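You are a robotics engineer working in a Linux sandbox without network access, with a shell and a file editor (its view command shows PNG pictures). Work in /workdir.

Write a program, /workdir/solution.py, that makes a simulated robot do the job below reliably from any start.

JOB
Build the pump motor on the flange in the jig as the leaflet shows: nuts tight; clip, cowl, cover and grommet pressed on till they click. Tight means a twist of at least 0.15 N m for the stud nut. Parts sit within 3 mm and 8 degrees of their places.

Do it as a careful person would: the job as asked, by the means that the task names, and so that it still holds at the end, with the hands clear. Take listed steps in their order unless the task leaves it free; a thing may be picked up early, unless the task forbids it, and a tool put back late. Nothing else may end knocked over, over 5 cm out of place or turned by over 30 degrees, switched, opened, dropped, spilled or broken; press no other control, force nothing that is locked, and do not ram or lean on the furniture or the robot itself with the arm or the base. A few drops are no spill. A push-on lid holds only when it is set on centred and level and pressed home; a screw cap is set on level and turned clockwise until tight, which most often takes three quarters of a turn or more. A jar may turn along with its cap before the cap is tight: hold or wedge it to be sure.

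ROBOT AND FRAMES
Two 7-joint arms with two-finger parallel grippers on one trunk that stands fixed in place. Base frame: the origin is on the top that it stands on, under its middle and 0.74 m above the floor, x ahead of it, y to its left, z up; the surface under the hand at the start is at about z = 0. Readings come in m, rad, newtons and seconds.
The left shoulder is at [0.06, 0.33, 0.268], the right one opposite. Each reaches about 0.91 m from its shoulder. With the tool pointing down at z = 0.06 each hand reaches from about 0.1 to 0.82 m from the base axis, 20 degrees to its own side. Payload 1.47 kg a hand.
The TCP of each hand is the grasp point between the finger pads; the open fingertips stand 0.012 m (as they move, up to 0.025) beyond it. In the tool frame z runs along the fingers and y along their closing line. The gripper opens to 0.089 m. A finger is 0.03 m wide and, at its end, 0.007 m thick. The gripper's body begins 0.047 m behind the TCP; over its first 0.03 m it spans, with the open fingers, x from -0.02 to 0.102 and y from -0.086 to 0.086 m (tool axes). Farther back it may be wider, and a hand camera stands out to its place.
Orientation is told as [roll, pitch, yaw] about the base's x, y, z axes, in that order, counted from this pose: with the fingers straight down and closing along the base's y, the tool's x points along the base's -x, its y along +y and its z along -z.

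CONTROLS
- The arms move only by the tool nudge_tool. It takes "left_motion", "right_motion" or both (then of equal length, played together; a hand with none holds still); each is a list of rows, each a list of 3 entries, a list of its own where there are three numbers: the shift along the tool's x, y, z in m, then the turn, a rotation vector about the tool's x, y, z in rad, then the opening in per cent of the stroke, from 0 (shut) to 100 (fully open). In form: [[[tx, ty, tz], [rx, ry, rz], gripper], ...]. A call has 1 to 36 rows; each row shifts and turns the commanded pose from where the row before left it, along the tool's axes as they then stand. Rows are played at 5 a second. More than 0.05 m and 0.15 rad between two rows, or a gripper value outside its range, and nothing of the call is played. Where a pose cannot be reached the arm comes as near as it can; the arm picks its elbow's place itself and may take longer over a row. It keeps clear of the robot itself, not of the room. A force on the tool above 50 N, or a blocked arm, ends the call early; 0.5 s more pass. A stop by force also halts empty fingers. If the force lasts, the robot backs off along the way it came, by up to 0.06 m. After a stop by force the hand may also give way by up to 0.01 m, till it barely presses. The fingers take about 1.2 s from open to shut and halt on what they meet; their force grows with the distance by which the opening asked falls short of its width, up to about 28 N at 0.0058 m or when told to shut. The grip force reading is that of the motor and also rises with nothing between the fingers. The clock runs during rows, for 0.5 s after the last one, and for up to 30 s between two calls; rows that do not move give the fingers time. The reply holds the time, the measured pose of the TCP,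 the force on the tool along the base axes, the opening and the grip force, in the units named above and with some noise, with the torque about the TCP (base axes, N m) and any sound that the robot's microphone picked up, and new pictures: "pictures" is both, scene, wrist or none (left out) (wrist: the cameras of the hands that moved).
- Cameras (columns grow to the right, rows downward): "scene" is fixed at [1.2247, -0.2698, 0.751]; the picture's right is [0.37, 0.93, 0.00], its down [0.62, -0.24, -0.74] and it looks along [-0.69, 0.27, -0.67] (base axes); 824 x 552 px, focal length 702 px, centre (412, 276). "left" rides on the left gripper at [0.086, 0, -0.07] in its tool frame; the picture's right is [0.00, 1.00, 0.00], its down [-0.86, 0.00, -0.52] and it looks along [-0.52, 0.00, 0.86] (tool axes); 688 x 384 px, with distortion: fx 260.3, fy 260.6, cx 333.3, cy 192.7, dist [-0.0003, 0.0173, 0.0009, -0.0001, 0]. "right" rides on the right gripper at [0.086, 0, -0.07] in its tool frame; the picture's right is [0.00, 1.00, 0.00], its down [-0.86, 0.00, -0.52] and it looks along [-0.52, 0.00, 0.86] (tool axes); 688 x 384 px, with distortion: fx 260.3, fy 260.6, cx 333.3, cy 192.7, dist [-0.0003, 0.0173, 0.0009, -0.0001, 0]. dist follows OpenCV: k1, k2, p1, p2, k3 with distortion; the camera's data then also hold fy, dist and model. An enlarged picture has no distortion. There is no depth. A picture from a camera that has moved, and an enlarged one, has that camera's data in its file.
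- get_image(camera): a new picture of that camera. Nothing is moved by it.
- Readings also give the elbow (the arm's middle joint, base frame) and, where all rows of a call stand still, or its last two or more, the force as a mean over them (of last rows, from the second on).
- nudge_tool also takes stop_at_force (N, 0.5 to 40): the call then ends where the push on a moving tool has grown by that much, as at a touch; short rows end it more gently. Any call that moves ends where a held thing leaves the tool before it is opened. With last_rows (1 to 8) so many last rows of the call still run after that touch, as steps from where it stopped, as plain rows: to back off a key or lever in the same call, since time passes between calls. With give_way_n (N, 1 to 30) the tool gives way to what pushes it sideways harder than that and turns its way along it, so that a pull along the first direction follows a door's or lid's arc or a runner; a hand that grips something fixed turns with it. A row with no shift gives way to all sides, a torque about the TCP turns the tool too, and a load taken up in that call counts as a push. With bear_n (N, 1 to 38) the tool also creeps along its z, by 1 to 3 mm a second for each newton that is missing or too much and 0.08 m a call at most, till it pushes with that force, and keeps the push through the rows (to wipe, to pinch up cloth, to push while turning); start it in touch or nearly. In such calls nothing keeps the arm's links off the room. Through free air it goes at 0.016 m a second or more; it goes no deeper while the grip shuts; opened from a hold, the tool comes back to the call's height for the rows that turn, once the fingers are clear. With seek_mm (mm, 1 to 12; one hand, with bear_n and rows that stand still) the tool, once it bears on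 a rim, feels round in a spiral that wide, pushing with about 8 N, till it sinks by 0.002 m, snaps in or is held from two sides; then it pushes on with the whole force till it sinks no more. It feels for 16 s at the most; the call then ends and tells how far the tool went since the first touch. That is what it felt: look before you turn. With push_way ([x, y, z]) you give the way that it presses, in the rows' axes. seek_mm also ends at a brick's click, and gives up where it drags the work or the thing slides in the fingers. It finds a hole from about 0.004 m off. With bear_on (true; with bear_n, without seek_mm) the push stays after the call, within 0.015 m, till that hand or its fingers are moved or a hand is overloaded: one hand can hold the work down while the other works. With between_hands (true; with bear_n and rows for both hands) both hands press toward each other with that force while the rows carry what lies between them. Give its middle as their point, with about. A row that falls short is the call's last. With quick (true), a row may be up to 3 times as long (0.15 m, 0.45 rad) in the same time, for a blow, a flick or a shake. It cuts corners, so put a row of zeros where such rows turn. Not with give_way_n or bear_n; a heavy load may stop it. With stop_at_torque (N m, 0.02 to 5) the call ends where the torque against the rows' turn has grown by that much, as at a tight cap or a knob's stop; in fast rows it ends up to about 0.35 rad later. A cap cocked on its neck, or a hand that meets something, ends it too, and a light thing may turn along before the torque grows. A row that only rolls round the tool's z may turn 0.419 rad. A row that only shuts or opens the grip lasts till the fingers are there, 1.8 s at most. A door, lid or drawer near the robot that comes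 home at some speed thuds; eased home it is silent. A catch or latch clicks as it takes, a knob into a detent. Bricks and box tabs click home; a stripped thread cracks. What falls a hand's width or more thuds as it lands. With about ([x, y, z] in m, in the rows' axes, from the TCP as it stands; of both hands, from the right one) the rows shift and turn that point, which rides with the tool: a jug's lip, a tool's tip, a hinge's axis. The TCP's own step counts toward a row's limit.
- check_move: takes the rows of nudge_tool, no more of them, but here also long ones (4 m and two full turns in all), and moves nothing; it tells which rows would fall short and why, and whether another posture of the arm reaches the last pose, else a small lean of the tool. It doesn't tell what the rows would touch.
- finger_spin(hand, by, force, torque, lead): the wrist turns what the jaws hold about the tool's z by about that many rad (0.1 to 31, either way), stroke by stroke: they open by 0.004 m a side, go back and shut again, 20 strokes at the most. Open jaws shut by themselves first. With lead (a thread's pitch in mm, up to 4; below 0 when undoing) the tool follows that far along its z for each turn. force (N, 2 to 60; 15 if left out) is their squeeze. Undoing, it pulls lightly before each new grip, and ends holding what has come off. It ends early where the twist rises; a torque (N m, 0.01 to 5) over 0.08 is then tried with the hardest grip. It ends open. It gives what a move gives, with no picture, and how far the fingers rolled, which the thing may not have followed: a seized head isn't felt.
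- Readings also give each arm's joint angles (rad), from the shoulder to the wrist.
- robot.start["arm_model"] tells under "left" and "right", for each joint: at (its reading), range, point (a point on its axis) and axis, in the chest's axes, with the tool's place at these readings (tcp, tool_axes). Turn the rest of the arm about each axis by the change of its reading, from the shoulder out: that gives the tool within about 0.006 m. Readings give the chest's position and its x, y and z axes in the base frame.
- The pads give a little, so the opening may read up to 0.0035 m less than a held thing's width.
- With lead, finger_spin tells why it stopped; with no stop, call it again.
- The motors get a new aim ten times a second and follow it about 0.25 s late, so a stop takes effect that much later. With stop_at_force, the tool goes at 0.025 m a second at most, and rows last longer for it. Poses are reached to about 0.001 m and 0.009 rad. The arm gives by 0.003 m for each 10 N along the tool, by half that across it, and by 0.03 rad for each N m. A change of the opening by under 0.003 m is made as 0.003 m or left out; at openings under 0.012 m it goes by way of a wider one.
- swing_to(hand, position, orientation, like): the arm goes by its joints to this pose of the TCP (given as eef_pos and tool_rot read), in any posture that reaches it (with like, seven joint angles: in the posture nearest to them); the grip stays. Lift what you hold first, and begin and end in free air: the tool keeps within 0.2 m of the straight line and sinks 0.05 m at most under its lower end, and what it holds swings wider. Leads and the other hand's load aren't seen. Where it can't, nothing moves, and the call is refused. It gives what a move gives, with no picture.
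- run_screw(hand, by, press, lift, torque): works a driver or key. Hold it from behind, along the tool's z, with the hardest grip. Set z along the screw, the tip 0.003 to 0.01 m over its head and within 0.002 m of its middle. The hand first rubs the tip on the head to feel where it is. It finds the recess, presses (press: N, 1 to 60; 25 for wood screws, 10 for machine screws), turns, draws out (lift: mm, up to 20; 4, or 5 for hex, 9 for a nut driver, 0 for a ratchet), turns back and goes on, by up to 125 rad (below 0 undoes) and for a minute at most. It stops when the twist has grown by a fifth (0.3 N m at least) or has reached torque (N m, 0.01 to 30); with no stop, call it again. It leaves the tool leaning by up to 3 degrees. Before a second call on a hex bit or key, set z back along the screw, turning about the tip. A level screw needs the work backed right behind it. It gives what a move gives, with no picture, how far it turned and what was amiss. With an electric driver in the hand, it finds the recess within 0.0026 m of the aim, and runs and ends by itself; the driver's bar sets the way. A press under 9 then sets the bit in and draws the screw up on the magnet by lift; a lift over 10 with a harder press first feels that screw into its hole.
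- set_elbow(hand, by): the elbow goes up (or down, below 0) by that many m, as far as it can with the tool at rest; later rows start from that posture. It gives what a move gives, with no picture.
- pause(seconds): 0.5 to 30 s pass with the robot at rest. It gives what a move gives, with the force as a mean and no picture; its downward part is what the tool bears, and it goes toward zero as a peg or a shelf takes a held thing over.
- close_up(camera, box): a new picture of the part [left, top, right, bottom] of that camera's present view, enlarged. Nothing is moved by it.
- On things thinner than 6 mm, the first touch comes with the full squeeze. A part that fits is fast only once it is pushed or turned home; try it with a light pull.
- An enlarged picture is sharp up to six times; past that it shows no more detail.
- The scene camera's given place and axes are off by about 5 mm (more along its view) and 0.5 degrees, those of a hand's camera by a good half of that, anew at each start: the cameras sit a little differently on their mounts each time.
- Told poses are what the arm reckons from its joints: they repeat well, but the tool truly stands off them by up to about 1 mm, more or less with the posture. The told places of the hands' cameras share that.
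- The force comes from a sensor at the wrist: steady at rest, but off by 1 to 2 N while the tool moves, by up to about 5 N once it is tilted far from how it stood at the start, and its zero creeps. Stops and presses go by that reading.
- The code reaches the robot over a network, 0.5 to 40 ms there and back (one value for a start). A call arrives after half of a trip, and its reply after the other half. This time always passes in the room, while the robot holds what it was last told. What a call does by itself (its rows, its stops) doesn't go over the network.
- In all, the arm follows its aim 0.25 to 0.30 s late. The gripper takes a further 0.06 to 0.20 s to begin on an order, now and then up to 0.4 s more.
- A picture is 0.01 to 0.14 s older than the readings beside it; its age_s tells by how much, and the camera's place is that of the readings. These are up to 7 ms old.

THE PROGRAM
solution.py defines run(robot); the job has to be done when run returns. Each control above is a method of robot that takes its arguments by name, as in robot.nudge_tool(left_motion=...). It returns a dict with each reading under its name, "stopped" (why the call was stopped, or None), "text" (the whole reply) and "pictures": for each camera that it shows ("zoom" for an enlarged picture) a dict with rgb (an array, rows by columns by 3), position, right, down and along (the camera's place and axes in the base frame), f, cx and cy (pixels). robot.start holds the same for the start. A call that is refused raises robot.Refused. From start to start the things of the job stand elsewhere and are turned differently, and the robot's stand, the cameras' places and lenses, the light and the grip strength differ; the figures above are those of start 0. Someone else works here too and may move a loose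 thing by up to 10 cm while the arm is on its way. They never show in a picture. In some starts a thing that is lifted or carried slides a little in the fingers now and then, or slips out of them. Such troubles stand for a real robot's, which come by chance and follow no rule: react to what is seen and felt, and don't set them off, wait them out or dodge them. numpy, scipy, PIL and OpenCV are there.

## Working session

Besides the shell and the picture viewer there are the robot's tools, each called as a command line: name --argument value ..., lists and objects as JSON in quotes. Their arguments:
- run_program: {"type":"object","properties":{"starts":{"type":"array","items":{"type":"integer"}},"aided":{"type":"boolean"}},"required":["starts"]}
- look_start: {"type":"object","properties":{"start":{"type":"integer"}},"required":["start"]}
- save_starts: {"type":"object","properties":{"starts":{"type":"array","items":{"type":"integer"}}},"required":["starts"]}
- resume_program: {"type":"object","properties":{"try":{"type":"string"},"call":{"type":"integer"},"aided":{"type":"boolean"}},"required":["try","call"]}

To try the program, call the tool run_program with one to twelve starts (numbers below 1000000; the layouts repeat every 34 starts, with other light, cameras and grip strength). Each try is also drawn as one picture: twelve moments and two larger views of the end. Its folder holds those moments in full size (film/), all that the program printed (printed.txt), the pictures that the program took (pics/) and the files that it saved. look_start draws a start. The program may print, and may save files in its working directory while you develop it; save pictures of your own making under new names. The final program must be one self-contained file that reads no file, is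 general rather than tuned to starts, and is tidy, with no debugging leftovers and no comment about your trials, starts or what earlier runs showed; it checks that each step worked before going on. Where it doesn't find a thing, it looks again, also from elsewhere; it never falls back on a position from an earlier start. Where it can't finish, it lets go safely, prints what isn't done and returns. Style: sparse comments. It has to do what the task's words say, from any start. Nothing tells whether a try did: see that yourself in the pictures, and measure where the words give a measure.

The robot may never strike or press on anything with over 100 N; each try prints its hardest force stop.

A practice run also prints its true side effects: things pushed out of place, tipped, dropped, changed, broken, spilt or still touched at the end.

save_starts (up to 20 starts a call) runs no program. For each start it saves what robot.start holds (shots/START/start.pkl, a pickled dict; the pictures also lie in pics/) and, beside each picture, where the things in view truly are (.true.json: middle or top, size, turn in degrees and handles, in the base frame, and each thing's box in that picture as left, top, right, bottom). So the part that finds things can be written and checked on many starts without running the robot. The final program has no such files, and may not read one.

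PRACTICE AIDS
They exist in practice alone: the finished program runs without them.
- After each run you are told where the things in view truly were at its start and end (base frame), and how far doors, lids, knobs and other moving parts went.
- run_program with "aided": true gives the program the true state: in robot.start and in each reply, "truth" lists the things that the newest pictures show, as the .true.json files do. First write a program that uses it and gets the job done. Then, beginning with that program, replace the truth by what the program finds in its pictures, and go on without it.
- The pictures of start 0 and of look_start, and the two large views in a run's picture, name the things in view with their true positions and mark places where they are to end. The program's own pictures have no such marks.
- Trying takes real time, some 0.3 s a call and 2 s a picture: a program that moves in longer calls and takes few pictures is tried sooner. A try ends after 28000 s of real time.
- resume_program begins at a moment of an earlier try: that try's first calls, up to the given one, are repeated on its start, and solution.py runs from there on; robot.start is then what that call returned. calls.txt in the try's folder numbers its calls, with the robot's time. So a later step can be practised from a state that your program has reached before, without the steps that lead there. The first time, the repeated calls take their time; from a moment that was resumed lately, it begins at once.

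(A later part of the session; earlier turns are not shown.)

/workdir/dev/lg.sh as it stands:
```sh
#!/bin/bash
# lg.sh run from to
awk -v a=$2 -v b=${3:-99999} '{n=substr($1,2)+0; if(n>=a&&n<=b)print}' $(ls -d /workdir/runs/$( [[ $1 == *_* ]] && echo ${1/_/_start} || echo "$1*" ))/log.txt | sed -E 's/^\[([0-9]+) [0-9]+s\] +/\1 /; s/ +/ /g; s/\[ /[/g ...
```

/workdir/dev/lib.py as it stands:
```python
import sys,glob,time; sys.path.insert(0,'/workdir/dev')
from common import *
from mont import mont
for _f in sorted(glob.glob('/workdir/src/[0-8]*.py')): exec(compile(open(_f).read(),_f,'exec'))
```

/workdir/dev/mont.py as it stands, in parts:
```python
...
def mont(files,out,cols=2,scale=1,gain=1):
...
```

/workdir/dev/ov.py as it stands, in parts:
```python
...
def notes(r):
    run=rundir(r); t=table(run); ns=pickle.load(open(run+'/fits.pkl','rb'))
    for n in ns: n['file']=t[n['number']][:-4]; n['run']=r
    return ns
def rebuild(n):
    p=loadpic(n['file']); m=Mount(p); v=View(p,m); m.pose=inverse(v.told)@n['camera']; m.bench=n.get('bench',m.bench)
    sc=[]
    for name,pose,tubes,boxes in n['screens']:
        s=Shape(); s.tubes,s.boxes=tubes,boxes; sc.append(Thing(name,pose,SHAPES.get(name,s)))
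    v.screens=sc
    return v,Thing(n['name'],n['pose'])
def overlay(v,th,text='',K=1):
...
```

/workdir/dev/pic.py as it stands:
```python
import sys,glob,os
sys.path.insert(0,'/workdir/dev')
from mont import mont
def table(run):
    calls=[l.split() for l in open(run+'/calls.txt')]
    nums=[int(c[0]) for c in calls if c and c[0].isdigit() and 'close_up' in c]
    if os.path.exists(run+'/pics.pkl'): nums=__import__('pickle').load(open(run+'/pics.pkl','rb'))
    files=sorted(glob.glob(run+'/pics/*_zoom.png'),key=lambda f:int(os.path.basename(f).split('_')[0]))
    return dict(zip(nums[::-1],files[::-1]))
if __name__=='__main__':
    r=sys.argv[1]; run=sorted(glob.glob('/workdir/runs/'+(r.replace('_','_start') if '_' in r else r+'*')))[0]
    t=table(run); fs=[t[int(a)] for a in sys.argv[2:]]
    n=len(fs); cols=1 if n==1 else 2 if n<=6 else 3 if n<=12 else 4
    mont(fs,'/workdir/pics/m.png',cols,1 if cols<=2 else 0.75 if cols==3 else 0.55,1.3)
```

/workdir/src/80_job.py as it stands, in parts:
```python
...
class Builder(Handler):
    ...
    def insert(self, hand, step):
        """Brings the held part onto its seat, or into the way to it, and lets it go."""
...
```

```bash
cd /workdir; for s in 110 113 115 118 119; do echo == $s; grep -B3 "stopped on its way" runs/050_start$s/log.txt | cut -c1-420; done; echo; grep -n -B6 -A2 "pressed seal" runs/050_start105/log.txt | cut -c1-330
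```

```text
== 110
[158 362s]      r t 186.7 p [180.4 205.6 297.8] err [ 0.04 -0.41  1.04] a [-0.  0.  0.] F [-0.8 -0.2  0.3] w 51.5/0N T [ 0.03 -0.11 -0.03] q [ 0.1  -0.91]
[159 363s]   confirm stator 0.5 [198.88 175.67  -0.01] moved [ 0.04  0.57 -0.01] -0.0
[160 364s]      r t 188.5 p [175.9 213.9 175.6] err [ 3.4  -5.94 82.85] a [-0.1  0.1  0.1] F [-0.3  0.   0. ] w 51.5/0N T [ 0.01 -0.03  0.  ] q [ 0.05 -0.97] right hand out of reach, approached as far as the arm can: row 4 (row 4: the arm would meet the other arm; short by 0.016 m and 0.0 rad)
[160 364s] TROUBLE the right hand is stopped on its way
== 113
[215 320s]      l t 236.1 p [ 196.6 -283.9   89.6] err [ 0.52 -0.16 -0.42] a [ 0.  -0.2  0.1] F [-0.5 -0.1 -0.2] w 38.0/0N T [ 0.01 -0.06  0.01] q [ 0.52 -2.87]
[216 321s]   confirm bearing 0.62 [ 194.74 -283.09    0.17] moved [-1.31  0.71  0.08] 0.0
[217 321s]      l t 237.5 p [ 194.8 -283.4   51.5] err [ 0.06 -0.31 11.28] a [-0.1  0.2  0.1] F [-0.6 -0.2  0. ] w 38.0/0N T [ 0.01 -0.08  0.  ] q [ 0.5  -2.85] left hand out of reach, approached as far as the arm can: row 2 (row 2: the arm would meet the robot's body; short by 0.011 m and 0.0 rad)
[217 321s] TROUBLE the left hand is stopped on its way
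--
[233 349s]      l t 266.8 p [ 195.3 -284.3   92.4] err [ 0.12 -0.31  0.08] a [-0.   0.2 -0.1] F [-0.2 -0.3 -0.4] w 38.0/0N T [ 0.03 -0.04  0.01] q [0.04 0.08]
[234 350s]   confirm bearing 0.78 [ 194.52 -282.6     0.1 ] moved [-0.39  0.38  0.1 ] -0.0
[235 350s]      l t 268.0 p [ 195.2 -284.3   49.8] err [ 0.41 -0.68  7.38] a [-0.   0.2 -0.1] F [ 0.2  0.2 -0.4] w 38.0/0N T [-0.05  0.03  0.  ] q [0.04 0.09] left hand out of reach, approached as far as the arm can: row 2 (row 2: the arm would meet the robot's body; short by 0.008 m and 0.0 rad)
[235 350s] TROUBLE the left hand is stopped on its way
== 115
[567 1742s]   confirm cowl 0.57 [ 195.45 -299.78    0.52] moved [ 0.33 -0.12  0.3 ] -0.0
[568 1743s]      l t 1101.2 p [ 195.3 -299.4   72.4] err [-0.15  0.38  0.  ] a [ 0.2 -0.2 -0. ] F [0.  0.4 0.6] w 72.0/0N T [-0.06  0.01  0.01] q [0.01 0.58]
[569 1743s]      l t 1102.5 p [ 195.4 -299.3   51.6] err [-0.05  0.48 10.29] a [ 0.2 -0.2 -0. ] F [0.  0.5 0.3] w 72.0/0N T [-0.08  0.    0.  ] q [0.01 0.58] left hand out of reach, approached as far as the arm can: row 1 (row 1: the arm would meet the robot's body; short by 0.01 m and 0.0 rad)
[569 1743s] TROUBLE the left hand is stopped on its way
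== 118
[176 256s]   confirm bearing 0.71 [842.69 -37.17   0.15] moved [ 0.19 -0.12  0.16] 0.0
[177 257s]      r t 194.8 p [841.7 -37.   42.5] err [-0.7   0.25 -0.48] a [-0.1 -0.   0.3] F [-0.1 -0.8  0.7] w 38.0/0N T [0.11 0.01 0.04] q [-0.    0.14]
[178 258s]      r t 196.4 p [842.2 -36.7  41. ] err [-0.2   0.55 10.19] a [ 0.  -0.1  0.3] F [ 0.  -0.7  0.3] w 38.0/0N T [0.09 0.01 0.03] q [-0.01  0.14] right hand out of reach, approached as far as the arm can: row 1 (row 1: the arm is stretched; short by 0.01 m and 0.0 rad)
[178 258s] TROUBLE the right hand is stopped on its way
== 119
[115 176s]      r t 103.8 p [309.7 205.9 173.1] err [-0.01 -0.12 -0.29] a [-0.1 -0.2  0.1] F [-0.4 -0.4 -0.2] w 57.6/0N T [ 0.06 -0.07  0.  ] q [0.01 2.19]
[116 177s]   confirm stator 0.41 [324.9  156.63   0.08] moved [-10.6   -4.24   0.14] -179.9
[117 178s]      r t 107.3 p [329.7 158.8 132.5] err [-21.03  47.3   43.03] a [ 0.2 -0.3 90. ] F [-0.2 -0.4  0.1] w 57.6/0N T [ 0.06 -0.03 -0.01] q [-1.44  3.06] right hand out of reach, approached as far as the arm can: row 12 (row 12: the arm would meet the robot's body; short by 0.003 m and 0.07 rad)
[117 178s] TROUBLE the right hand is stopped on its way
--
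[508 1396s]   confirm nut 0.75 [ 183.88 -319.76   -0.2 ] moved [ 0.15  0.1  -0.07] 0.0
[509 1396s]      l t 931.8 p [ 183.1 -320.5   47.9] err [-0.27  0.15 -0.53] a [ 0.1 -0.1 -0.2] F [ 0.3 -0.2  1.1] w 33.8/0N T [ 0.08  0.   -0.04] q [ 0.06 -0.93]
[510 1397s]      l t 932.7 p [ 183.3 -320.    38.9] err [-0.07  0.65  3.02] a [-0.5  0.2  0.3] F [ 0.4 -0.1  1. ] w 33.8/0N T [ 0.05  0.   -0.02] q [ 0.07 -0.93] left hand out of reach, approached as far as the arm can: row 1 (row 1: the arm would meet the robot's body; short by 0.003 m and 0.0 rad)
[510 1397s] TROUBLE the left hand is stopped on its way

747-[663 1699s]      r t 1244.3 p [399.3 -51.5 163. ] err [2.42 1.28 7.85] a [ 0.4 -0.6  0. ] F [ 0.2 -0.1 10.8] w 12.7/0N T [ 0.12 -0.02  0.01] q [0.04 0.17]
748-[664 1701s]      r t 1245.1 p [398.7 -51.3 158.8] err [2.16 1.47 7.66] a [ 0.4 -0.6  0. ] F [ 0.4 -0.6 11.5] w 12.7/0N T [ 0.09 -0.03  0.01] q [0.04 0.18]
749-[665 1703s]      r t 1245.8 p [399.  -51.4 155.1] err [2.32 1.72 8.  ] a [ 0.4 -0.6  0. ] F [ 0.2 -0.1 11.5] w 12.7/0N T [ 0.1  -0.03  0.01] q [0.04 0.18]
750-[666 1706s]      r t 1246.5 p [398.9 -51.5 151.1] err [2.37 1.67 8.  ] a [ 0.4 -0.7  0. ] F [ 0.3  0.2 11.7] w 12.7/0N T [ 0.12 -0.04  0.  ] q [0.04 0.18]
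751-[667 1708s]      r t 1247.3 p [399.  -51.6 149. ] err [2.53 1.43 9.85] a [ 0.5 -0.6  0. ] F [-0.9 -0.7 15.1] w 13.2/0N T [0.11 0.04 0.03] q [0.04 0.17]
752-[668 1715s]      r t 1249.1 p [398.5 -51.6 149.2] err [ 3.48  2.42 14.27] a [ 0.5 -0.5  0.1] F [-1.1 -1.9  1.5] w 12.4/0N T [0.05 0.06 0.03] q [0.04 0.17] stopped in row 1 (right hand): the force on the tool passed its limit at 50 N (the readings are from after the stop); the commanded pose is now the measured one
753:[668 1715s]   pressed seal 139.2 -> 116.7 of 116 force 1.9 []
754-[668 1715s] STATE 11 call 668 t 1249.1
755-[669 1717s]      r t 1250.3 p [398.3 -51.6 187. ] err [-0.2   0.    0.27] a [ 0.1 -0.1 -0. ] F [-0.2 -0.6 -0.3] w 12.4/0N T [ 0.1  -0.02  0.01] q [0.05 0.17]
```

```bash
cd /workdir; cat dev/ov2.py; cat src/47_lying.py; cd dev; python3 ov2.py 050_102:704 050_102:707 050_102:709 050_102:680 050_102:682 050_102:712
```

```text
import sys; sys.path.insert(0,'/workdir/dev')
from ov import *
out=[]
for a in sys.argv[1:]:
    r,c=a.split(':'); ns=[n for n in notes(r) if n['tag']=='examine']; last=[n for n in ns if n['number']==int(c)][0]
    for n in ns:
        if n['support']==last['support'] and tuple(n['point'])==tuple(last['point']):
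            v,th=rebuild(n); out.append(overlay(v,th,'%s %d %s %.2f'%(r,n['number'],n['name'],n['support'])))
k=len(out); mont(out,'/workdir/pics/m.png',3,.75)
# ---------------------------------------------------------------- finding a part however it lies

ALIKE = [{"steel", "white", "grey", "ribbed", "beige", None}, {"black", "plate", "ribbed", "teal", "copper"}, {"brass", "orange"}]


def setting_for(view, name, things):
    """The setting of a part that may lie on or among the things; what looks like it there is masked."""
    depth, colours = view.render(things)
    own = set(LOOKS[name][0])
    alike = own.union(*(group for group in ALIKE if own & group))
    areas = {colour: grown(view.enlarged(colours == colour), 2) for colour in set(colours.ravel()) - {""}}
    none = np.zeros_like(view.robot)
    same = np.any([none, *(area for colour, area in areas.items() if colour in alike)], 0)
    known = np.max([none, *(area * view.density(colour or "steel") for colour, area in areas.items())], 0)
    setting = Setting(view, view.robot | same, np.where(view.robot, 0, view.enlarged(depth)), known)
    setting.ground = np.maximum(np.where(np.any([none, *areas.values()], 0), 1 - setting.paint(name), setting.ground), 0.7 * same)
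    return setting


@lru_cache
def stances(name, step):
    """Turns of a part, about so many radians apart, that differ to the eye."""
    period, found = PERIODS.get(name), []
    leans = np.linspace(0, np.pi, 2 * round(np.pi / 2 / step) + 1)
    for lean in leans[leans < 1.6] if name in EITHER_WAY_UP else leans:
        for way in np.linspace(0, 2 * np.pi, max(round(2 * np.pi * np.sin(lean) / step), 1), endpoint=False):
            rolls = np.linspace(0, period, round(period / step), endpoint=False) if period else [0]
            found += [turn((0, 0, way)) @ turn((0, lean, 0)) @ turn((0, 0, roll)) for roll in rolls]
    return found


def centred(name, middle, axes):
    return Thing(name, frame(middle - axes @ SHAPES[name].extent.mean(0), axes))


def overturned(thing):
    return centred(thing.name, thing.middle, thing.pose[:3, :3] @ DOWN)


def landing(view, point, name, things):
    """Where on the line of sight through the point a part would meet the bench or a thing."""
    half = np.ptp(SHAPES[name].extent, axis=0).min() / 2
    points = view.point(view.pixels(point), np.arange(min(0.18, view.eye[2] - 0.05), half, -0.002)[:, None])
    met = np.min([thing.distance(points) for thing in things], 0) < 0.5 * half
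    return points[met.argmax() if met.any() else -1]


def agreement(settings, thing, reach):
    """Moves the thing to where its best places in the views cross, and tells how well it agrees with them."""
    scores, poses = zip(*(likeness(setting, thing, reach) for setting in settings))
    square, total = 0.002 * np.eye(3), np.zeros(3)
    for setting, score, pose in zip(settings, scores, poses):
        moved = pose[:3, 3] - thing.place
        way = unit(thing.middle + moved - setting.view.eye)
        across = score * (np.eye(3) - np.outer(way, way))
        square, total = square + across, total + across @ moved
    return np.mean(scores), Thing(thing.name, shifted(thing.pose, np.linalg.solve(square, total)))


def glimpse(settings, name, point, reach):
    """The part's rough pose near the point, by its colours, and the score."""
    return max((agreement(settings, centred(name, point, axes), reach) for axes in stances(name, 0.8)), key=first)


def blot(settings, name, point, reach):
    """The place near the point where the part's colours stand out most in all the views."""
    points, total = point + grid(*[np.linspace(-reach, reach, 31)] * 3), 0
    for setting in settings:
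        paint = blurred(np.maximum(setting.paint(name) - 0.5, 0), 0.6 * LOOKS[name][2] * setting.view.scale(point))
        total += np.log(sample(paint, setting.view.pixels(points)) + 0.01)
    return points[np.argmax(total - norm(points - point))]


def candidates(settings, name, point):
    """The likeliest poses of the part with its middle at about this point."""
    found = [agreement(settings, centred(name, point, axes), 0.003 + 0.15 * SHAPES[name].size) for axes in stances(name, 0.4)]
    trials = [thing for _, thing in sorted(found, key=first, reverse=True)[:8]]
    trials += [overturned(thing) for thing in trials[:4] if name not in EITHER_WAY_UP]
    on_end = ([item for item in found if item[1].pose[2, 2] * side > 0.99] for side in (1, -1))
    return trials + [max(items, key=first, default=found[0])[1] for items in on_end]


def leant(settings, found, things):
    """The rated part, tried again in leans to all sides and end over end, which a fit alone does not reach."""
    for lean in (0.2, 0.2, 0.1, 0.05):
        part, swings = found[1], [turn((lean * np.cos(a), lean * np.sin(a), 0)) for a in ALL_ROUND[::4]]
        trials = [centred(part.name, part.middle, part.pose[:3, :3] @ swing) for swing in swings]
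        trials += [agreement(settings, overturned(part), 0.25 * part.size)[1]] * (part.name not in EITHER_WAY_UP)
        found = max([found, *(rated(settings, trial, freedom(3, 3, 6, 6), 0.004, things) for trial in trials)], key=first)
    return found


def identify(views, name, point, things, hints=()):
    """The pose in which a part near the point, or at one of the hinted poses, agrees best with the views, and the score."""
    settings, size = [setting_for(view, name, things) for view in views], SHAPES[name].size
    trials = candidates(settings, name, blot(settings, name, point, 0.03))
    for reach in (0.012 + 0.4 * size, 0.004 + 0.2 * size):
        point = glimpse(settings, name, point, reach)[1].middle
    trials += candidates(settings, name, point)
    trials += sorted((Thing(name, pose) for pose in hints), key=lambda thing: -agreement(settings, thing, 0)[0])[:6]
    for trial in trials:
        fit(trial, views, freedom(2, 2, 10, 10), 0.002, things)
    leeway, distinct = freedom(2, 2, 4, 4), []
    for score, part in sorted((rated(settings, trial, leeway, 0, things) for trial in trials), key=first, reverse=True):
        if len(distinct) < 3 and all(part.pose[:3, 2] @ other.pose[:3, 2] < 0.8 for _, other in distinct):
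            distinct.append(leant(settings, (score, part), things) if score > 0.06 else (score, part))
    return best_rated(settings, distinct, leeway, things)Traceback (most recent call last):
  File "/workdir/dev/ov2.py", line 5, in <module>
    r,c=a.split(':'); ns=[n for n in notes(r) if n['tag']=='examine']; last=[n for n in ns if n['number']==int(c)][0]
                                                                            ~~~~~~~~~~~~~~~~~~~~~~~~~~~~~~~~~~~~~~^^^
IndexError: list index out of range
```

```bash
cd /workdir; W=170 dev/lg.sh 050_102 762 815 | cut -c1-170; W=170 dev/lg.sh 050_102 895 920 | cut -c1-170
```

```text
762 l t 1370.6 p [336.6 -56.8 29.7] err [-0.16 0.32 -1.04] a [-0. 0. 0.] F [1.5 0.9 -1.1] w 63.6/0N T [-0.01 0.29 0.17]
763 l t 1371.8 p [336.9 -56.9 63.3] err [0.14 0.22 -0.67] a [-0.1 -0.1 0.1] F [1.4 0.7 -1.5] w 63.6/0N T [0.04 0.3 0.15]
764 l t 1372.7 p [337.3 -57.1 81.8] err [0.54 0.02 -0.56] a [-0.1 -0.1 0.1] F [1.6 0.7 -1.3] w 63.6/0N T [0.03 0.31 0.15]
764 take cover left tilt 0.0 51.2 12.75 0.05
765 l t 1375.1 p [324.9 -49.8 123.5] err [0.1 0.01 -0.58] a [-0.1 0.1 -0.1] F [0.2 -0.1 -0.7] w 63.6/0N T [0.06 0.06 0.01]
766 l t 1376.0 p [325.1 -49.7 73.5] err [0.29 0.12 -0.6] a [-0. 0.2 -0.1] F [-0.3 0. -1.] w 63.6/0N T [0.05 -0.01 0.01]
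767 confirm cover 0.53 [327.79 -50.98 0.03] moved [2.98 -1.15 0.03] 0.1
768 l t 1377.0 p [327.6 -50.6 54.3] err [-0.19 0.38 1.17] a [-0. 0.2 -0.2] F [0.1 0. -0.7] w 63.6/0N T [0.04 0.03 0.01]
769 confirm cover 0.54 [328.04 -50.14 -0.18] moved [0.24 0.84 -0.2] 0.1
770 l t 1378.0 p [327.9 -50.4 51.7] err [-0.14 -0.26 -1.22] a [0.1 -0.4 0.3] F [0.1 -0.1 -0.6] w 63.6/0N T [0.06 0.03 0.02]
771 l t 1379.6 p [328. -50. 28.2] err [-0.04 0.14 0.98] a [-0. 0.2 0.3] F [0. 0. -0.8] w 63.6/0N T [0.04 0.03 0.01]
772 l t 1381.5 p [328. -50. 28.2] err [-0.04 0.14 0.98] a [-0. 0.2 0.3] F [0.1 -0.2 -0.5] w 51.2/27N T [0.06 0.05 0.01]
773 held cover 0.8 0 [-0.5 -0.76 -0.01] [-0. 0. -0.27]
774 l t 1382.8 p [327.9 -50.4 39.8] err [-0.14 -0.26 0.58] a [-0. 0.2 0.3] F [0. 0. -1.] w 51.2/27N T [0.04 0.02 0.01]
775 l t 1383.6 p [327.6 -50.4 47.8] err [-0.44 -0.26 0.58] a [-0. 0.2 0.3] F [-0.2 -0.2 -0.9] w 51.2/28N T [0.06 -0.01 0.01]
776 held cover 0.7 0 [-0.12 -0.08 0.45] [-0.27 0.29 -0.16]
776 slide 1.72 swing 0.43
777 l t 1384.8 p [327.9 -50.7 81.5] err [-0.14 -0.56 1.06] a [-0.1 0.1 0.3] F [0.1 0. -1.] w 51.2/27N T [0.05 0.04 0.01]
777 insert cover camera -90.17 merit 4.33
778 l t 1386.9 p [379.2 -20.7 81.7] err [0.19 0.18 0.23] a [0.2 0. 0.1] F [0. -0.2 -0.8] w 51.2/27N T [0.07 0.03 0.01]
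779 l t 1390.5 p [499. -5.7 141.8] err [0.5 -0.4 -0.11] a [0.2 -0. 0.] F [-0.2 -0.2 -0.7] w 51.2/27N T [0.07 -0.01 0.01]
780 jig 0.74 [0.2 0.56 -0.38] 0.15
781 mate stator 0.57 [0.25 -0.23 42.01 -0.64 -55.05 89.91] -0.95
782 held cover 0.74 0 [-0.26 0.65 -0.14] [-0.02 -0.12 -0.13]
782 slide 1.51 swing 0.33
783 l t 1391.6 p [498.9 -5.8 121.9] err [-0.42 -0.05 -0.49] a [-0.2 -0.2 0.2] F [-0.1 -0.3 -1.] w 51.2/28N T [0.08 0.01 0.01]
784 l t 1393.3 p [499.1 -6. 118.3] err [-0.22 -0.25 2.91] a [-0.1 -0.2 0.2] F [-0.1 0. -0.2] w 51.2/28N T [0.07 0.03 0.01] TOUCH4
785 l t 1394.0 p [499.1 -5.9 118.3] err [1.27 -1.08 4.7] a [-0.2 -0.1 -0.] F [0.2 -0.4 6.2] w 51.2/28N T [0.14 0.15 0.02]
786 l t 1394.8 p [499.2 -6. 118.3] err [2.13 -1.85 7.81] a [-0.1 0. -0.] F [-1. 0.6 11.1] w 51.2/27N T [0.24 0.33 0.01]
787 l t 1395.5 p [499.1 -5.9 118.3] err [2.34 -2.14 8.05] a [-0.2 -0.1 -0.] F [-0.2 -0.9 10.5] w 51.2/27N T [0.24 0.3 0.03]
788 l t 1396.5 p [499.1 -5.8 118.3] err [0. 0.1 0.] a [-0.1 0.1 -0.1] F [0.2 -0.2 -0.4] w 51.2/27N T [0.07 0.05 0.02]
788 lowered 0 [-0.78 -55.15 88.91] release 86
789 l t 1397.2 p [499. -5.6 121.2] err [-0.1 0.3 -0.1] a [-0.1 0. -0.] F [0.1 -0.2 -0.9] w 51.2/27N T [0.06 0.05 0.01]
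790 held cover 0.75 0 [-0.03 -0.33 -0.08] [-0.16 0.04 0.04]
790 slide 1.53 swing 0.45
791 l t 1398.0 p [498.8 -5.7 120.9] err [-0.11 0.09 -0.31] a [-0.2 0.2 0.] F [0. 0.2 -0.8] w 51.2/27N T [0.05 0.02 0.01]
792 l t 1399.4 p [499.1 -5.9 118.4] err [0.19 -0.11 3.1] a [-0.2 0.2 0.] F [-0.2 0.2 0.] w 51.2/27N T [0.05 0.05 0.01] TOUCH3
793 l t 1400.2 p [499. -5.8 118.5] err [1.31 -0.88 4.79] a [-0.2 -0.2 -0.] F [0.7 -0.7 6.1] w 51.2/27N T [0.12 0.16 0.02]
794 l t 1400.9 p [499. -5.9 118.4] err [2.04 -1.28 7.82] a [-0.1 0. -0.] F [-0.9 0.5 11.] w 51.2/27N T [0.26 0.32 0.01]
795 l t 1401.7 p [499. -5.9 118.4] err [2.49 -1.36 8.16] a [-0. -0.1 -0.] F [0.2 0.9 10.8] w 51.2/28N T [0.26 0.28 -0.01]
796 l t 1402.6 p [498.8 -5.7 118.4] err [-0.2 0.2 0.] a [-0. 0. -0.] F [-0.1 0. -0.2] w 51.2/27N T [0.07 0.04 0.01]
797 l t 1419.7 p [497.4 -6. 118.] err [-1.6 -0.1 -0.4] a [0.2 -0.4 -0.7] F [2.3 -1.3 6.2] w 51.2/27N T [0.14 0.11 0.02] the left tool went since the first touch: [-0.0019
798 l t 1420.5 p [497.5 -5.7 118.1] err [0.1 0.3 0.1] a [-0.3 0.4 0.6] F [-0.2 0.1 -0.3] w 51.2/28N T [0.07 0. 0.01]
798 lowered 1 [-2.16 -55.11 88.79] release 86
799 l t 1421.6 p [497.5 -5.7 118.] err [0.1 0.3 0.] a [-0.3 0.4 0.6] F [0.1 0. -1.] w 55.5/0N T [0.03 0.03 0.]
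800 l t 1422.8 p [497.9 -6.1 144.6] err [0.5 -0.1 0.34] a [-0.3 0.4 0.6] F [0. 0. -0.8] w 55.5/0N T [0.03 0.02 0.01]
801 l t 1424.1 p [497.3 -5.6 193.8] err [-0.1 0.4 -0.32] a [-0.3 0.4 0.6] F [0. -0.2 -1.] w 55.5/0N T [0.07 0.02 0.01]
802 l t 1426.0 p [497.7 -5.9 193.6] err [0.3 0.1 -0.52] a [-0.2 0.4 0.6] F [0. -0.1 -0.8] w 0.0/22N T [0.04 0.02 0.01]
803 l t 1427.1 p [500.4 -5.1 227.3] err [0.2 -0.47 0.64] a [0. -0.1 -0.2] F [-0.1 -0.3 -1.1] w 0.0/22N T [0.08 0.01 0.]
804 l t 1428.6 p [499.1 -4.5 144.3] err [-0.46 0.38 -0.94] a [0.1 0. 0.2] F [-0.1 -0.3 -1.2] w 0.0/22N T [0.09 0.02 0.01]
805 l t 1430.3 p [499.6 -5. 139.5] err [0.04 -0.12 11.56] a [0.1 0. 0.2] F [-0.2 0.5 1.5] w 0.0/22N T [0.15 0.04 0.02] TOUCH6
806 l t 1431.0 p [499.6 -4. 139.4] err [1.18 -0.4 4.72] a [-0.3 -0.5 -0.] F [2.1 -1.3 5.5] w 0.0/22N T [0.05 0. 0.01]
807 l t 1431.8 p [499.6 -4.1 139.3] err [1.47 -0.6 8.78] a [-0.3 -0.5 -0.] F [-0.8 1.6 12.3] w 0.0/22N T [0.1 0.03 0.]
808 l t 1432.5 p [499.5 -3.9 139.3] err [2.68 -1.82 13.85] a [-0.6 -0.7 0.1] F [-1.8 1.2 19.2] w 0.0/22N T [0.12 0.1 0.02]
809 l t 1433.2 p [499.4 -3.9 139.2] err [4.39 -2.72 18.95] a [-0.6 -1.1 0.] F [-2.1 3. 25.9] w 0.0/22N T [0.17 0.09 -0.02]
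810 l t 1434.0 p [499.2 -3.8 139.2] err [5.82 -4.53 24.45] a [-1. -1.4 0.2] F [-1.7 0.5 31.6] w 0.0/22N T [0.16 0.07 0.03]
811 l t 1434.7 p [499.1 -3.7 139.1] err [7.41 -4.89 29.43] a [-1.2 -1.9 0.1] F [-1.3 1.9 38.1] w 0.0/22N T [0.2 0.05 0.02]
812 l t 1435.5 p [499. -3.7 139.] err [7.76 -5.57 31.65] a [-1.2 -2. 0.] F [-2.7 2.4 42.4] w 0.0/22N T [0.23 0.1 0.03]
813 l t 1436.2 p [499.1 -3.7 139.] err [8.1 -5.75 31.41] a [-1.2 -2. -0.1] F [-2.6 2.1 42.3] w 0.0/22N T [0.23 0.08 0.03]
813 pressed cover 89.56 -> 89.06 of 86 force 43.5 []
814 l t 1437.8 p [498.3 -2.8 139.3] err [-0.8 0.9 0.3] a [0. 0. -0.1] F [0.4 0. 0.1] w 0.0/21N T [0.07 0.05 0.01]
814 TROUBLE the cover is not home
815 l t 1439.1 p [498.3 -3.3 197.] err [-0.8 0.4 0.34] a [0. 0. -0.1] F [-0.2 0. -1.2] w 0.0/22N T [0.03 0. 0.01]
895 l t 1592.4 p [324.5 -49. 80.4] err [-1.11 0.59 -0.38] a [0.2 -0.3 0.1] F [0.3 -0.1 -1.1] w 51.2/28N T [0.05 0.08 0.]
895 insert cover camera 89.83 merit 4.49
896 l t 1593.6 p [378.3 -18.3 80.3] err [0.06 0.34 -0.06] a [0.1 0.1 -0.] F [-0.1 -0.1 -1.] w 51.2/27N T [0.05 0.02 0.]
897 l t 1597.2 p [500.2 -3.7 140.7] err [0.02 0.05 -0.64] a [0.1 0.1 0.3] F [0.1 -0.1 -1.] w 51.2/27N T [0.03 0.05 0.]
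898 jig 0.81 [-1.39 0.33 -0.88] -0.11
900 held cover 0.66 0 [0.18 -0.15 -0.02] [-0.02 -0.08 -0.16]
900 slide 1.67 swing 0.12
901 l t 1598.2 p [498.8 -3.2 121.7] err [-0.04 0.44 0.26] a [-0.4 0. -0.5] F [0.3 -0.3 -0.8] w 51.2/27N T [0.06 0.08 0.01]
902 l t 1599.8 p [499.3 -3.2 118.3] err [0.46 0.44 3.86] a [-0.3 0. -0.5] F [0.2 0.2 -0.1] w 51.2/28N T [0.04 0.08 0.] TOUCH4
903 l t 1600.6 p [499.2 -3.2 118.2] err [1.2 -1.27 4.63] a [-0.4 -0.2 0.2] F [0.7 0. 6.] w 51.2/27N T [-0.02 0.12 0.]
904 l t 1601.3 p [499.2 -3.1 118.1] err [1.93 -2.14 7.95] a [-0.5 -0.3 0.2] F [-0.4 0.3 10.4] w 51.2/28N T [-0.11 0.22 0.]
905 l t 1602.1 p [499.1 -3. 118.1] err [2.25 -2.41 8.7] a [-0.7 -0.3 0.3] F [2.3 -1.4 10.4] w 51.2/27N T [-0.14 0.24 0.06]
906 l t 1602.8 p [499.2 -3.1 118.1] err [1.64 -2.26 8.7] a [-0.6 -0.3 -0.1] F [-1.3 0.8 12.5] w 51.2/27N T [-0.12 0.23 -0.03]
907 l t 1603.5 p [499.2 -3.1 118.1] err [2.05 -2.49 8.29] a [-0.5 -0.3 0.2] F [-0.6 0.4 10.5] w 51.2/28N T [-0.13 0.2 -0.02]
908 l t 1604.5 p [499.2 -3.3 118.3] err [0. -0.2 0.2] a [0.1 -0. 0.2] F [1. -0.4 -0.2] w 51.2/27N T [0.02 0.06 0.]
909 l t 1617.3 p [499.9 -4.3 114.6] err [0.7 -1.2 -3.5] a [0.7 -0.3 1.4] F [0.4 -0.5 0.] w 51.6/27N T [0.02 0.06 -0.01] the left tool went since the first touch: [0.0002,
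909 lowered 0 [0.58 -55.5 86.15] release 86
910 l t 1618.5 p [499.9 -4.3 114.5] err [0. 0. -0.1] a [0. 0. 0.] F [0.2 -0.3 -0.7] w 55.5/0N T [0.07 0.06 0.]
911 l t 1619.6 p [499.7 -4.1 141.7] err [-0.2 0.2 0.72] a [-0. -0.1 -0.] F [0.4 -0.3 -1.] w 55.5/0N T [0.08 0.09 0.]
912 l t 1621.0 p [499.5 -4. 193.] err [-0.4 0.3 -0.05] a [0. 0. 0.] F [0.3 0. -1.] w 55.5/0N T [0.03 0.09 0.]
913 l t 1622.8 p [499.7 -4.2 192.8] err [-0.2 0.1 -0.25] a [0. 0. 0.] F [0.4 -0.1 -0.9] w 0.0/20N T [0.05 0.09 0.]
914 l t 1624.4 p [498.7 -4.2 224.8] err [0. 0.1 -0.11] a [0. -0. -0.1] F [0.4 -0.3 -0.7] w 0.0/20N T [0.07 0.08 0.]
915 l t 1626.0 p [498.3 -4.5 141.9] err [0.24 0.05 0.18] a [0.2 0. 0.1] F [0.2 -0.1 -0.9] w 0.0/21N T [0.04 0.06 0.]
916 l t 1627.8 p [497.6 -4.4 135.6] err [-0.46 0.15 8.54] a [0.1 -0.1 0.1] F [0. 0.3 0.1] w 0.0/22N T [0.05 0.1 -0.01] TOUCH7
917 l t 1628.6 p [497.6 -4.4 135.5] err [1.29 -1.17 4.67] a [-0.3 -0.3 0.] F [0.5 -0.6 5.9] w 0.0/22N T [0.05 0.06 0.]
918 l t 1629.3 p [497.6 -4.4 135.5] err [1.61 -1.22 6.02] a [-0.2 -0.4 0.] F [0. -0.1 7.3] w 0.0/22N T [0.05 0.08 0.]
919 l t 1630.1 p [497.6 -4.4 135.4] err [1.86 -1.3 6.49] a [-0.2 -0.4 0.] F [-0.8 0.7 9.4] w 0.0/22N T [0.04 0.1 0.]
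919 pressed cover 86.54 -> 86.34 of 86 force 10.3 ['snap']
920 l t 1630.8 p [497.7 -4.5 135.6] err [0.1 -0.1 0.2] a [-0. -0. 0.] F [0.4 -0.1 -0.2] w 0.0/22N T [0.03 0.06 0.]
920 STATE 17 call 920 t 1630.8
```

```bash
cd /workdir/dev; cat ov.py | head -40; python3 - <<'E'
import sys; sys.path.insert(0,'/workdir/dev')
from ov import *
out=[]
for n in notes('050_102'):
    if 678<n['number']<716 or 779<n['number']<783 or 815<n['number']<826:
        v,th=rebuild(n); out.append(overlay(v,th,'%s %d %s %.2f'%(n['tag'],n['number'],n['name'],n['support'])))
mont(out,'/workdir/pics/m.png',3,.75)
E
cd ..; for f in runs/0{45,49,50}_start*/log.txt; do echo -n "$(dirname $f | cut -c6-) "; awk '/insert cover/{on=1} on&&/mate stator|lowered|pressed cover/{sub(/^\[[^]]*\] */,""); printf "%s | ", $0} /pressed cover/{on=0}' $f | tr -s ' ' | cut -c1-330; echo; done
```

```text
import sys; sys.path.insert(0,'/workdir/dev')
from lib import *
from pic import table
def rundir(r): return sorted(glob.glob('/workdir/runs/'+(r.replace('_','_start') if '_' in r else r+'*')))[0]
def notes(r):
    run=rundir(r); t=table(run); ns=pickle.load(open(run+'/fits.pkl','rb'))
    for n in ns: n['file']=t[n['number']][:-4]; n['run']=r
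    return ns
def rebuild(n):
    p=loadpic(n['file']); m=Mount(p); v=View(p,m); m.pose=inverse(v.told)@n['camera']; m.bench=n.get('bench',m.bench)
    sc=[]
    for name,pose,tubes,boxes in n['screens']:
        s=Shape(); s.tubes,s.boxes=tubes,boxes; sc.append(Thing(name,pose,SHAPES.get(name,s)))
    v.screens=sc
    return v,Thing(n['name'],n['pose'])
def overlay(v,th,text='',K=1):
    im=cv2.resize((255*(v.rgb[:,:,::-1]/255.)**.7).astype(np.uint8),None,fx=K,fy=K,interpolation=cv2.INTER_CUBIC)
    pts,px,nn=shown_edges(v,th,[])
    if len(px):
        off,st=nearest_edges(v,px,nn,2); noise=np.hypot(.35,.04*MM*v.scale(th.middle))
        for q,o,s in zip(px,off,st):
            c=(0,255,0) if abs(o)<2.2*noise and s>.012 else (0,255,255) if abs(o)<2.2*noise and s>0 else (255,0,255)
            cv2.circle(im,tuple(int(x) for x in np.round(((q+.5)*K-.5)*16)),18,c,-1,cv2.LINE_AA,4)
    cv2.putText(im,text,(5,18),0,.6,(0,0,255),2); return im
if __name__=='__main__':
    ns=notes(sys.argv[1]); out=[]
    for a in sys.argv[2:]:
        for n in ns:
            if str(n['number'])==a or a==n['tag']+':'+n['name'] or a==n['tag'] or a==str(n['number'])+n['tag']:
                v,th=rebuild(n); out.append(overlay(v,th,'%d %s %s %.2f'%(n['number'],n['tag'],n['name'],n['support'])))
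    k=len(out); cols=1 if k==1 else 2 if k<=6 else 3 if k<=12 else 4
    mont(out,'/workdir/pics/m.png',cols,1 if cols<=2 else .75 if cols==3 else .55)
045_start70 lowered 0 [ -0.18 -54.62 87.45] release 86 | pressed cover 87.42 -> 85.82 of 86 force 23.7 ['snap'] | 

045_start73 lowered 0 [ -1.04 -55.37 86.96] release 86 | pressed cover 87.41 -> 86.01 of 86 force 17.0 ['snap'] | 

045_start74 lowered 0 [ -0.44 -54.85 85.89] release 86 | pressed cover 86.13 -> 85.93 of 86 force 8.3 ['snap'] | 

045_start75 lowered 0 [ 1.27 -55.78 86.84] release 86 | pressed cover 86.91 -> 85.51 of 86 force 29.4 ['snap'] | 

045_start77 lowered 0 [ 0.68 -54.48 87.37] release 86 | pressed cover 87.39 -> 86.09 of 86 force 17.9 ['snap'] | 

045_start82 lowered 0 [ 0.11 -54.6 88.96] release 86 | lowered 1 [ -0.99 -54.98 88.66] release 86 | pressed cover 87.53 -> 86.23 of 86 force 17.1 ['snap'] | 

049_start31 mate stator 0.8 [ 0.16 -0.08 42.25 0.02 -54.91 89.96] -0.14 | lowered 0 [ 0.45 -53.48 86.93] release 86 | pressed cover 87.84 -> 86.14 of 86 force 22.9 ['snap'] | 

050_start102 lowered 0 [ -0.32 -55.02 87.76] release 86 | pressed cover 89.58 -> 88.88 of 86 force 43.4 [] | mate stator 0.57 [ 0.25 -0.23 42.01 -0.64 -55.05 89.91] -0.95 | lowered 0 [ -0.78 -55.15 88.91] release 86 | lowered 1 [ -2.16 -55.11 88.79] release 86 | pressed cover 89.56 -> 89.06 of 86 force 43.5 [] | lowered 0 [ 0.58 -55.5 86.15]

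050_start103 mate stator 0.81 [ -0.2 0.27 42.09 -0.28 -54.55 89.92] -0.09 | lowered 0 [ 1.66 -53.13 89. ] release 86 | lowered 1 [ -0.43 -53.08 87.36] release 86 | pressed cover 87.71 -> 86.31 of 86 force 29.9 ['snap'] | 

050_start105 mate stator 0.72 [ -0.39 -0.4 41.96 0.06 -55.23 89.84] 0.47 | lowered 0 [ 0.35 -54.64 86.98] release 86 | pressed cover 87.15 -> 85.75 of 86 force 23.7 ['snap'] | 

050_start106 lowered 0 [ 0.22 -54.83 87.69] release 86 | pressed cover 87.6 -> 86.0 of 86 force 24.7 ['snap'] | 

050_start110 mate stator 0.82 [ -0.36 -0.88 41.75 -0.87 -55.71 89.75] -0.53 | lowered 0 [ -0.97 -54.17 85.53] release 86 | pressed cover 85.14 -> 85.04 of 86 force 9.0 ['snap'] | 

050_start112 lowered 0 [ 0.91 -55.83 86.63] release 86 | pressed cover 87.27 -> 85.87 of 86 force 17.2 ['snap'] | 

050_start113 lowered 0 [ 1.06 -55.32 87.25] release 86 | pressed cover 87.73 -> 86.33 of 86 force 24.4 ['snap'] | 

050_start114 mate stator 0.83 [ -0.39 -0.24 41.98 -0.29 -55.06 90. ] 0.11 | lowered 0 [ 0.14 -54.56 87.55] release 86 | pressed cover 87.66 -> 86.36 of 86 force 23.7 ['snap'] | 

050_start115 mate stator 0.75 [ -0.03 -0.52 42.01 0.56 -55.33 89.91] 0.61 | lowered 0 [ 0.44 -54.17 86.32] release 86 | pressed cover 86.82 -> 86.72 of 86 force 9.9 ['snap'] | 

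050_start117 lowered 0 [ -0.86 -56.2 87.42] release 86 | pressed cover 86.94 -> 85.84 of 86 force 15.4 ['snap'] | 

050_start118 mate stator 0.76 [ 0.04 -0.74 42.15 0.21 -55.55 89.94] 0.17 | lowered 0 [ 0.1 -54.74 87.28] release 86 | pressed cover 87.66 -> 86.06 of 86 force 18.2 ['snap'] | 

050_start119 mate stator 0.64 [ -0.14 -0.76 41.76 -0.97 -55.59 89.86] -0.88 | lowered 0 [ -0.29 -54.93 86.83] release 86 | pressed cover 87.74 -> 86.54 of 86 force 17.8 ['snap'] | 
```

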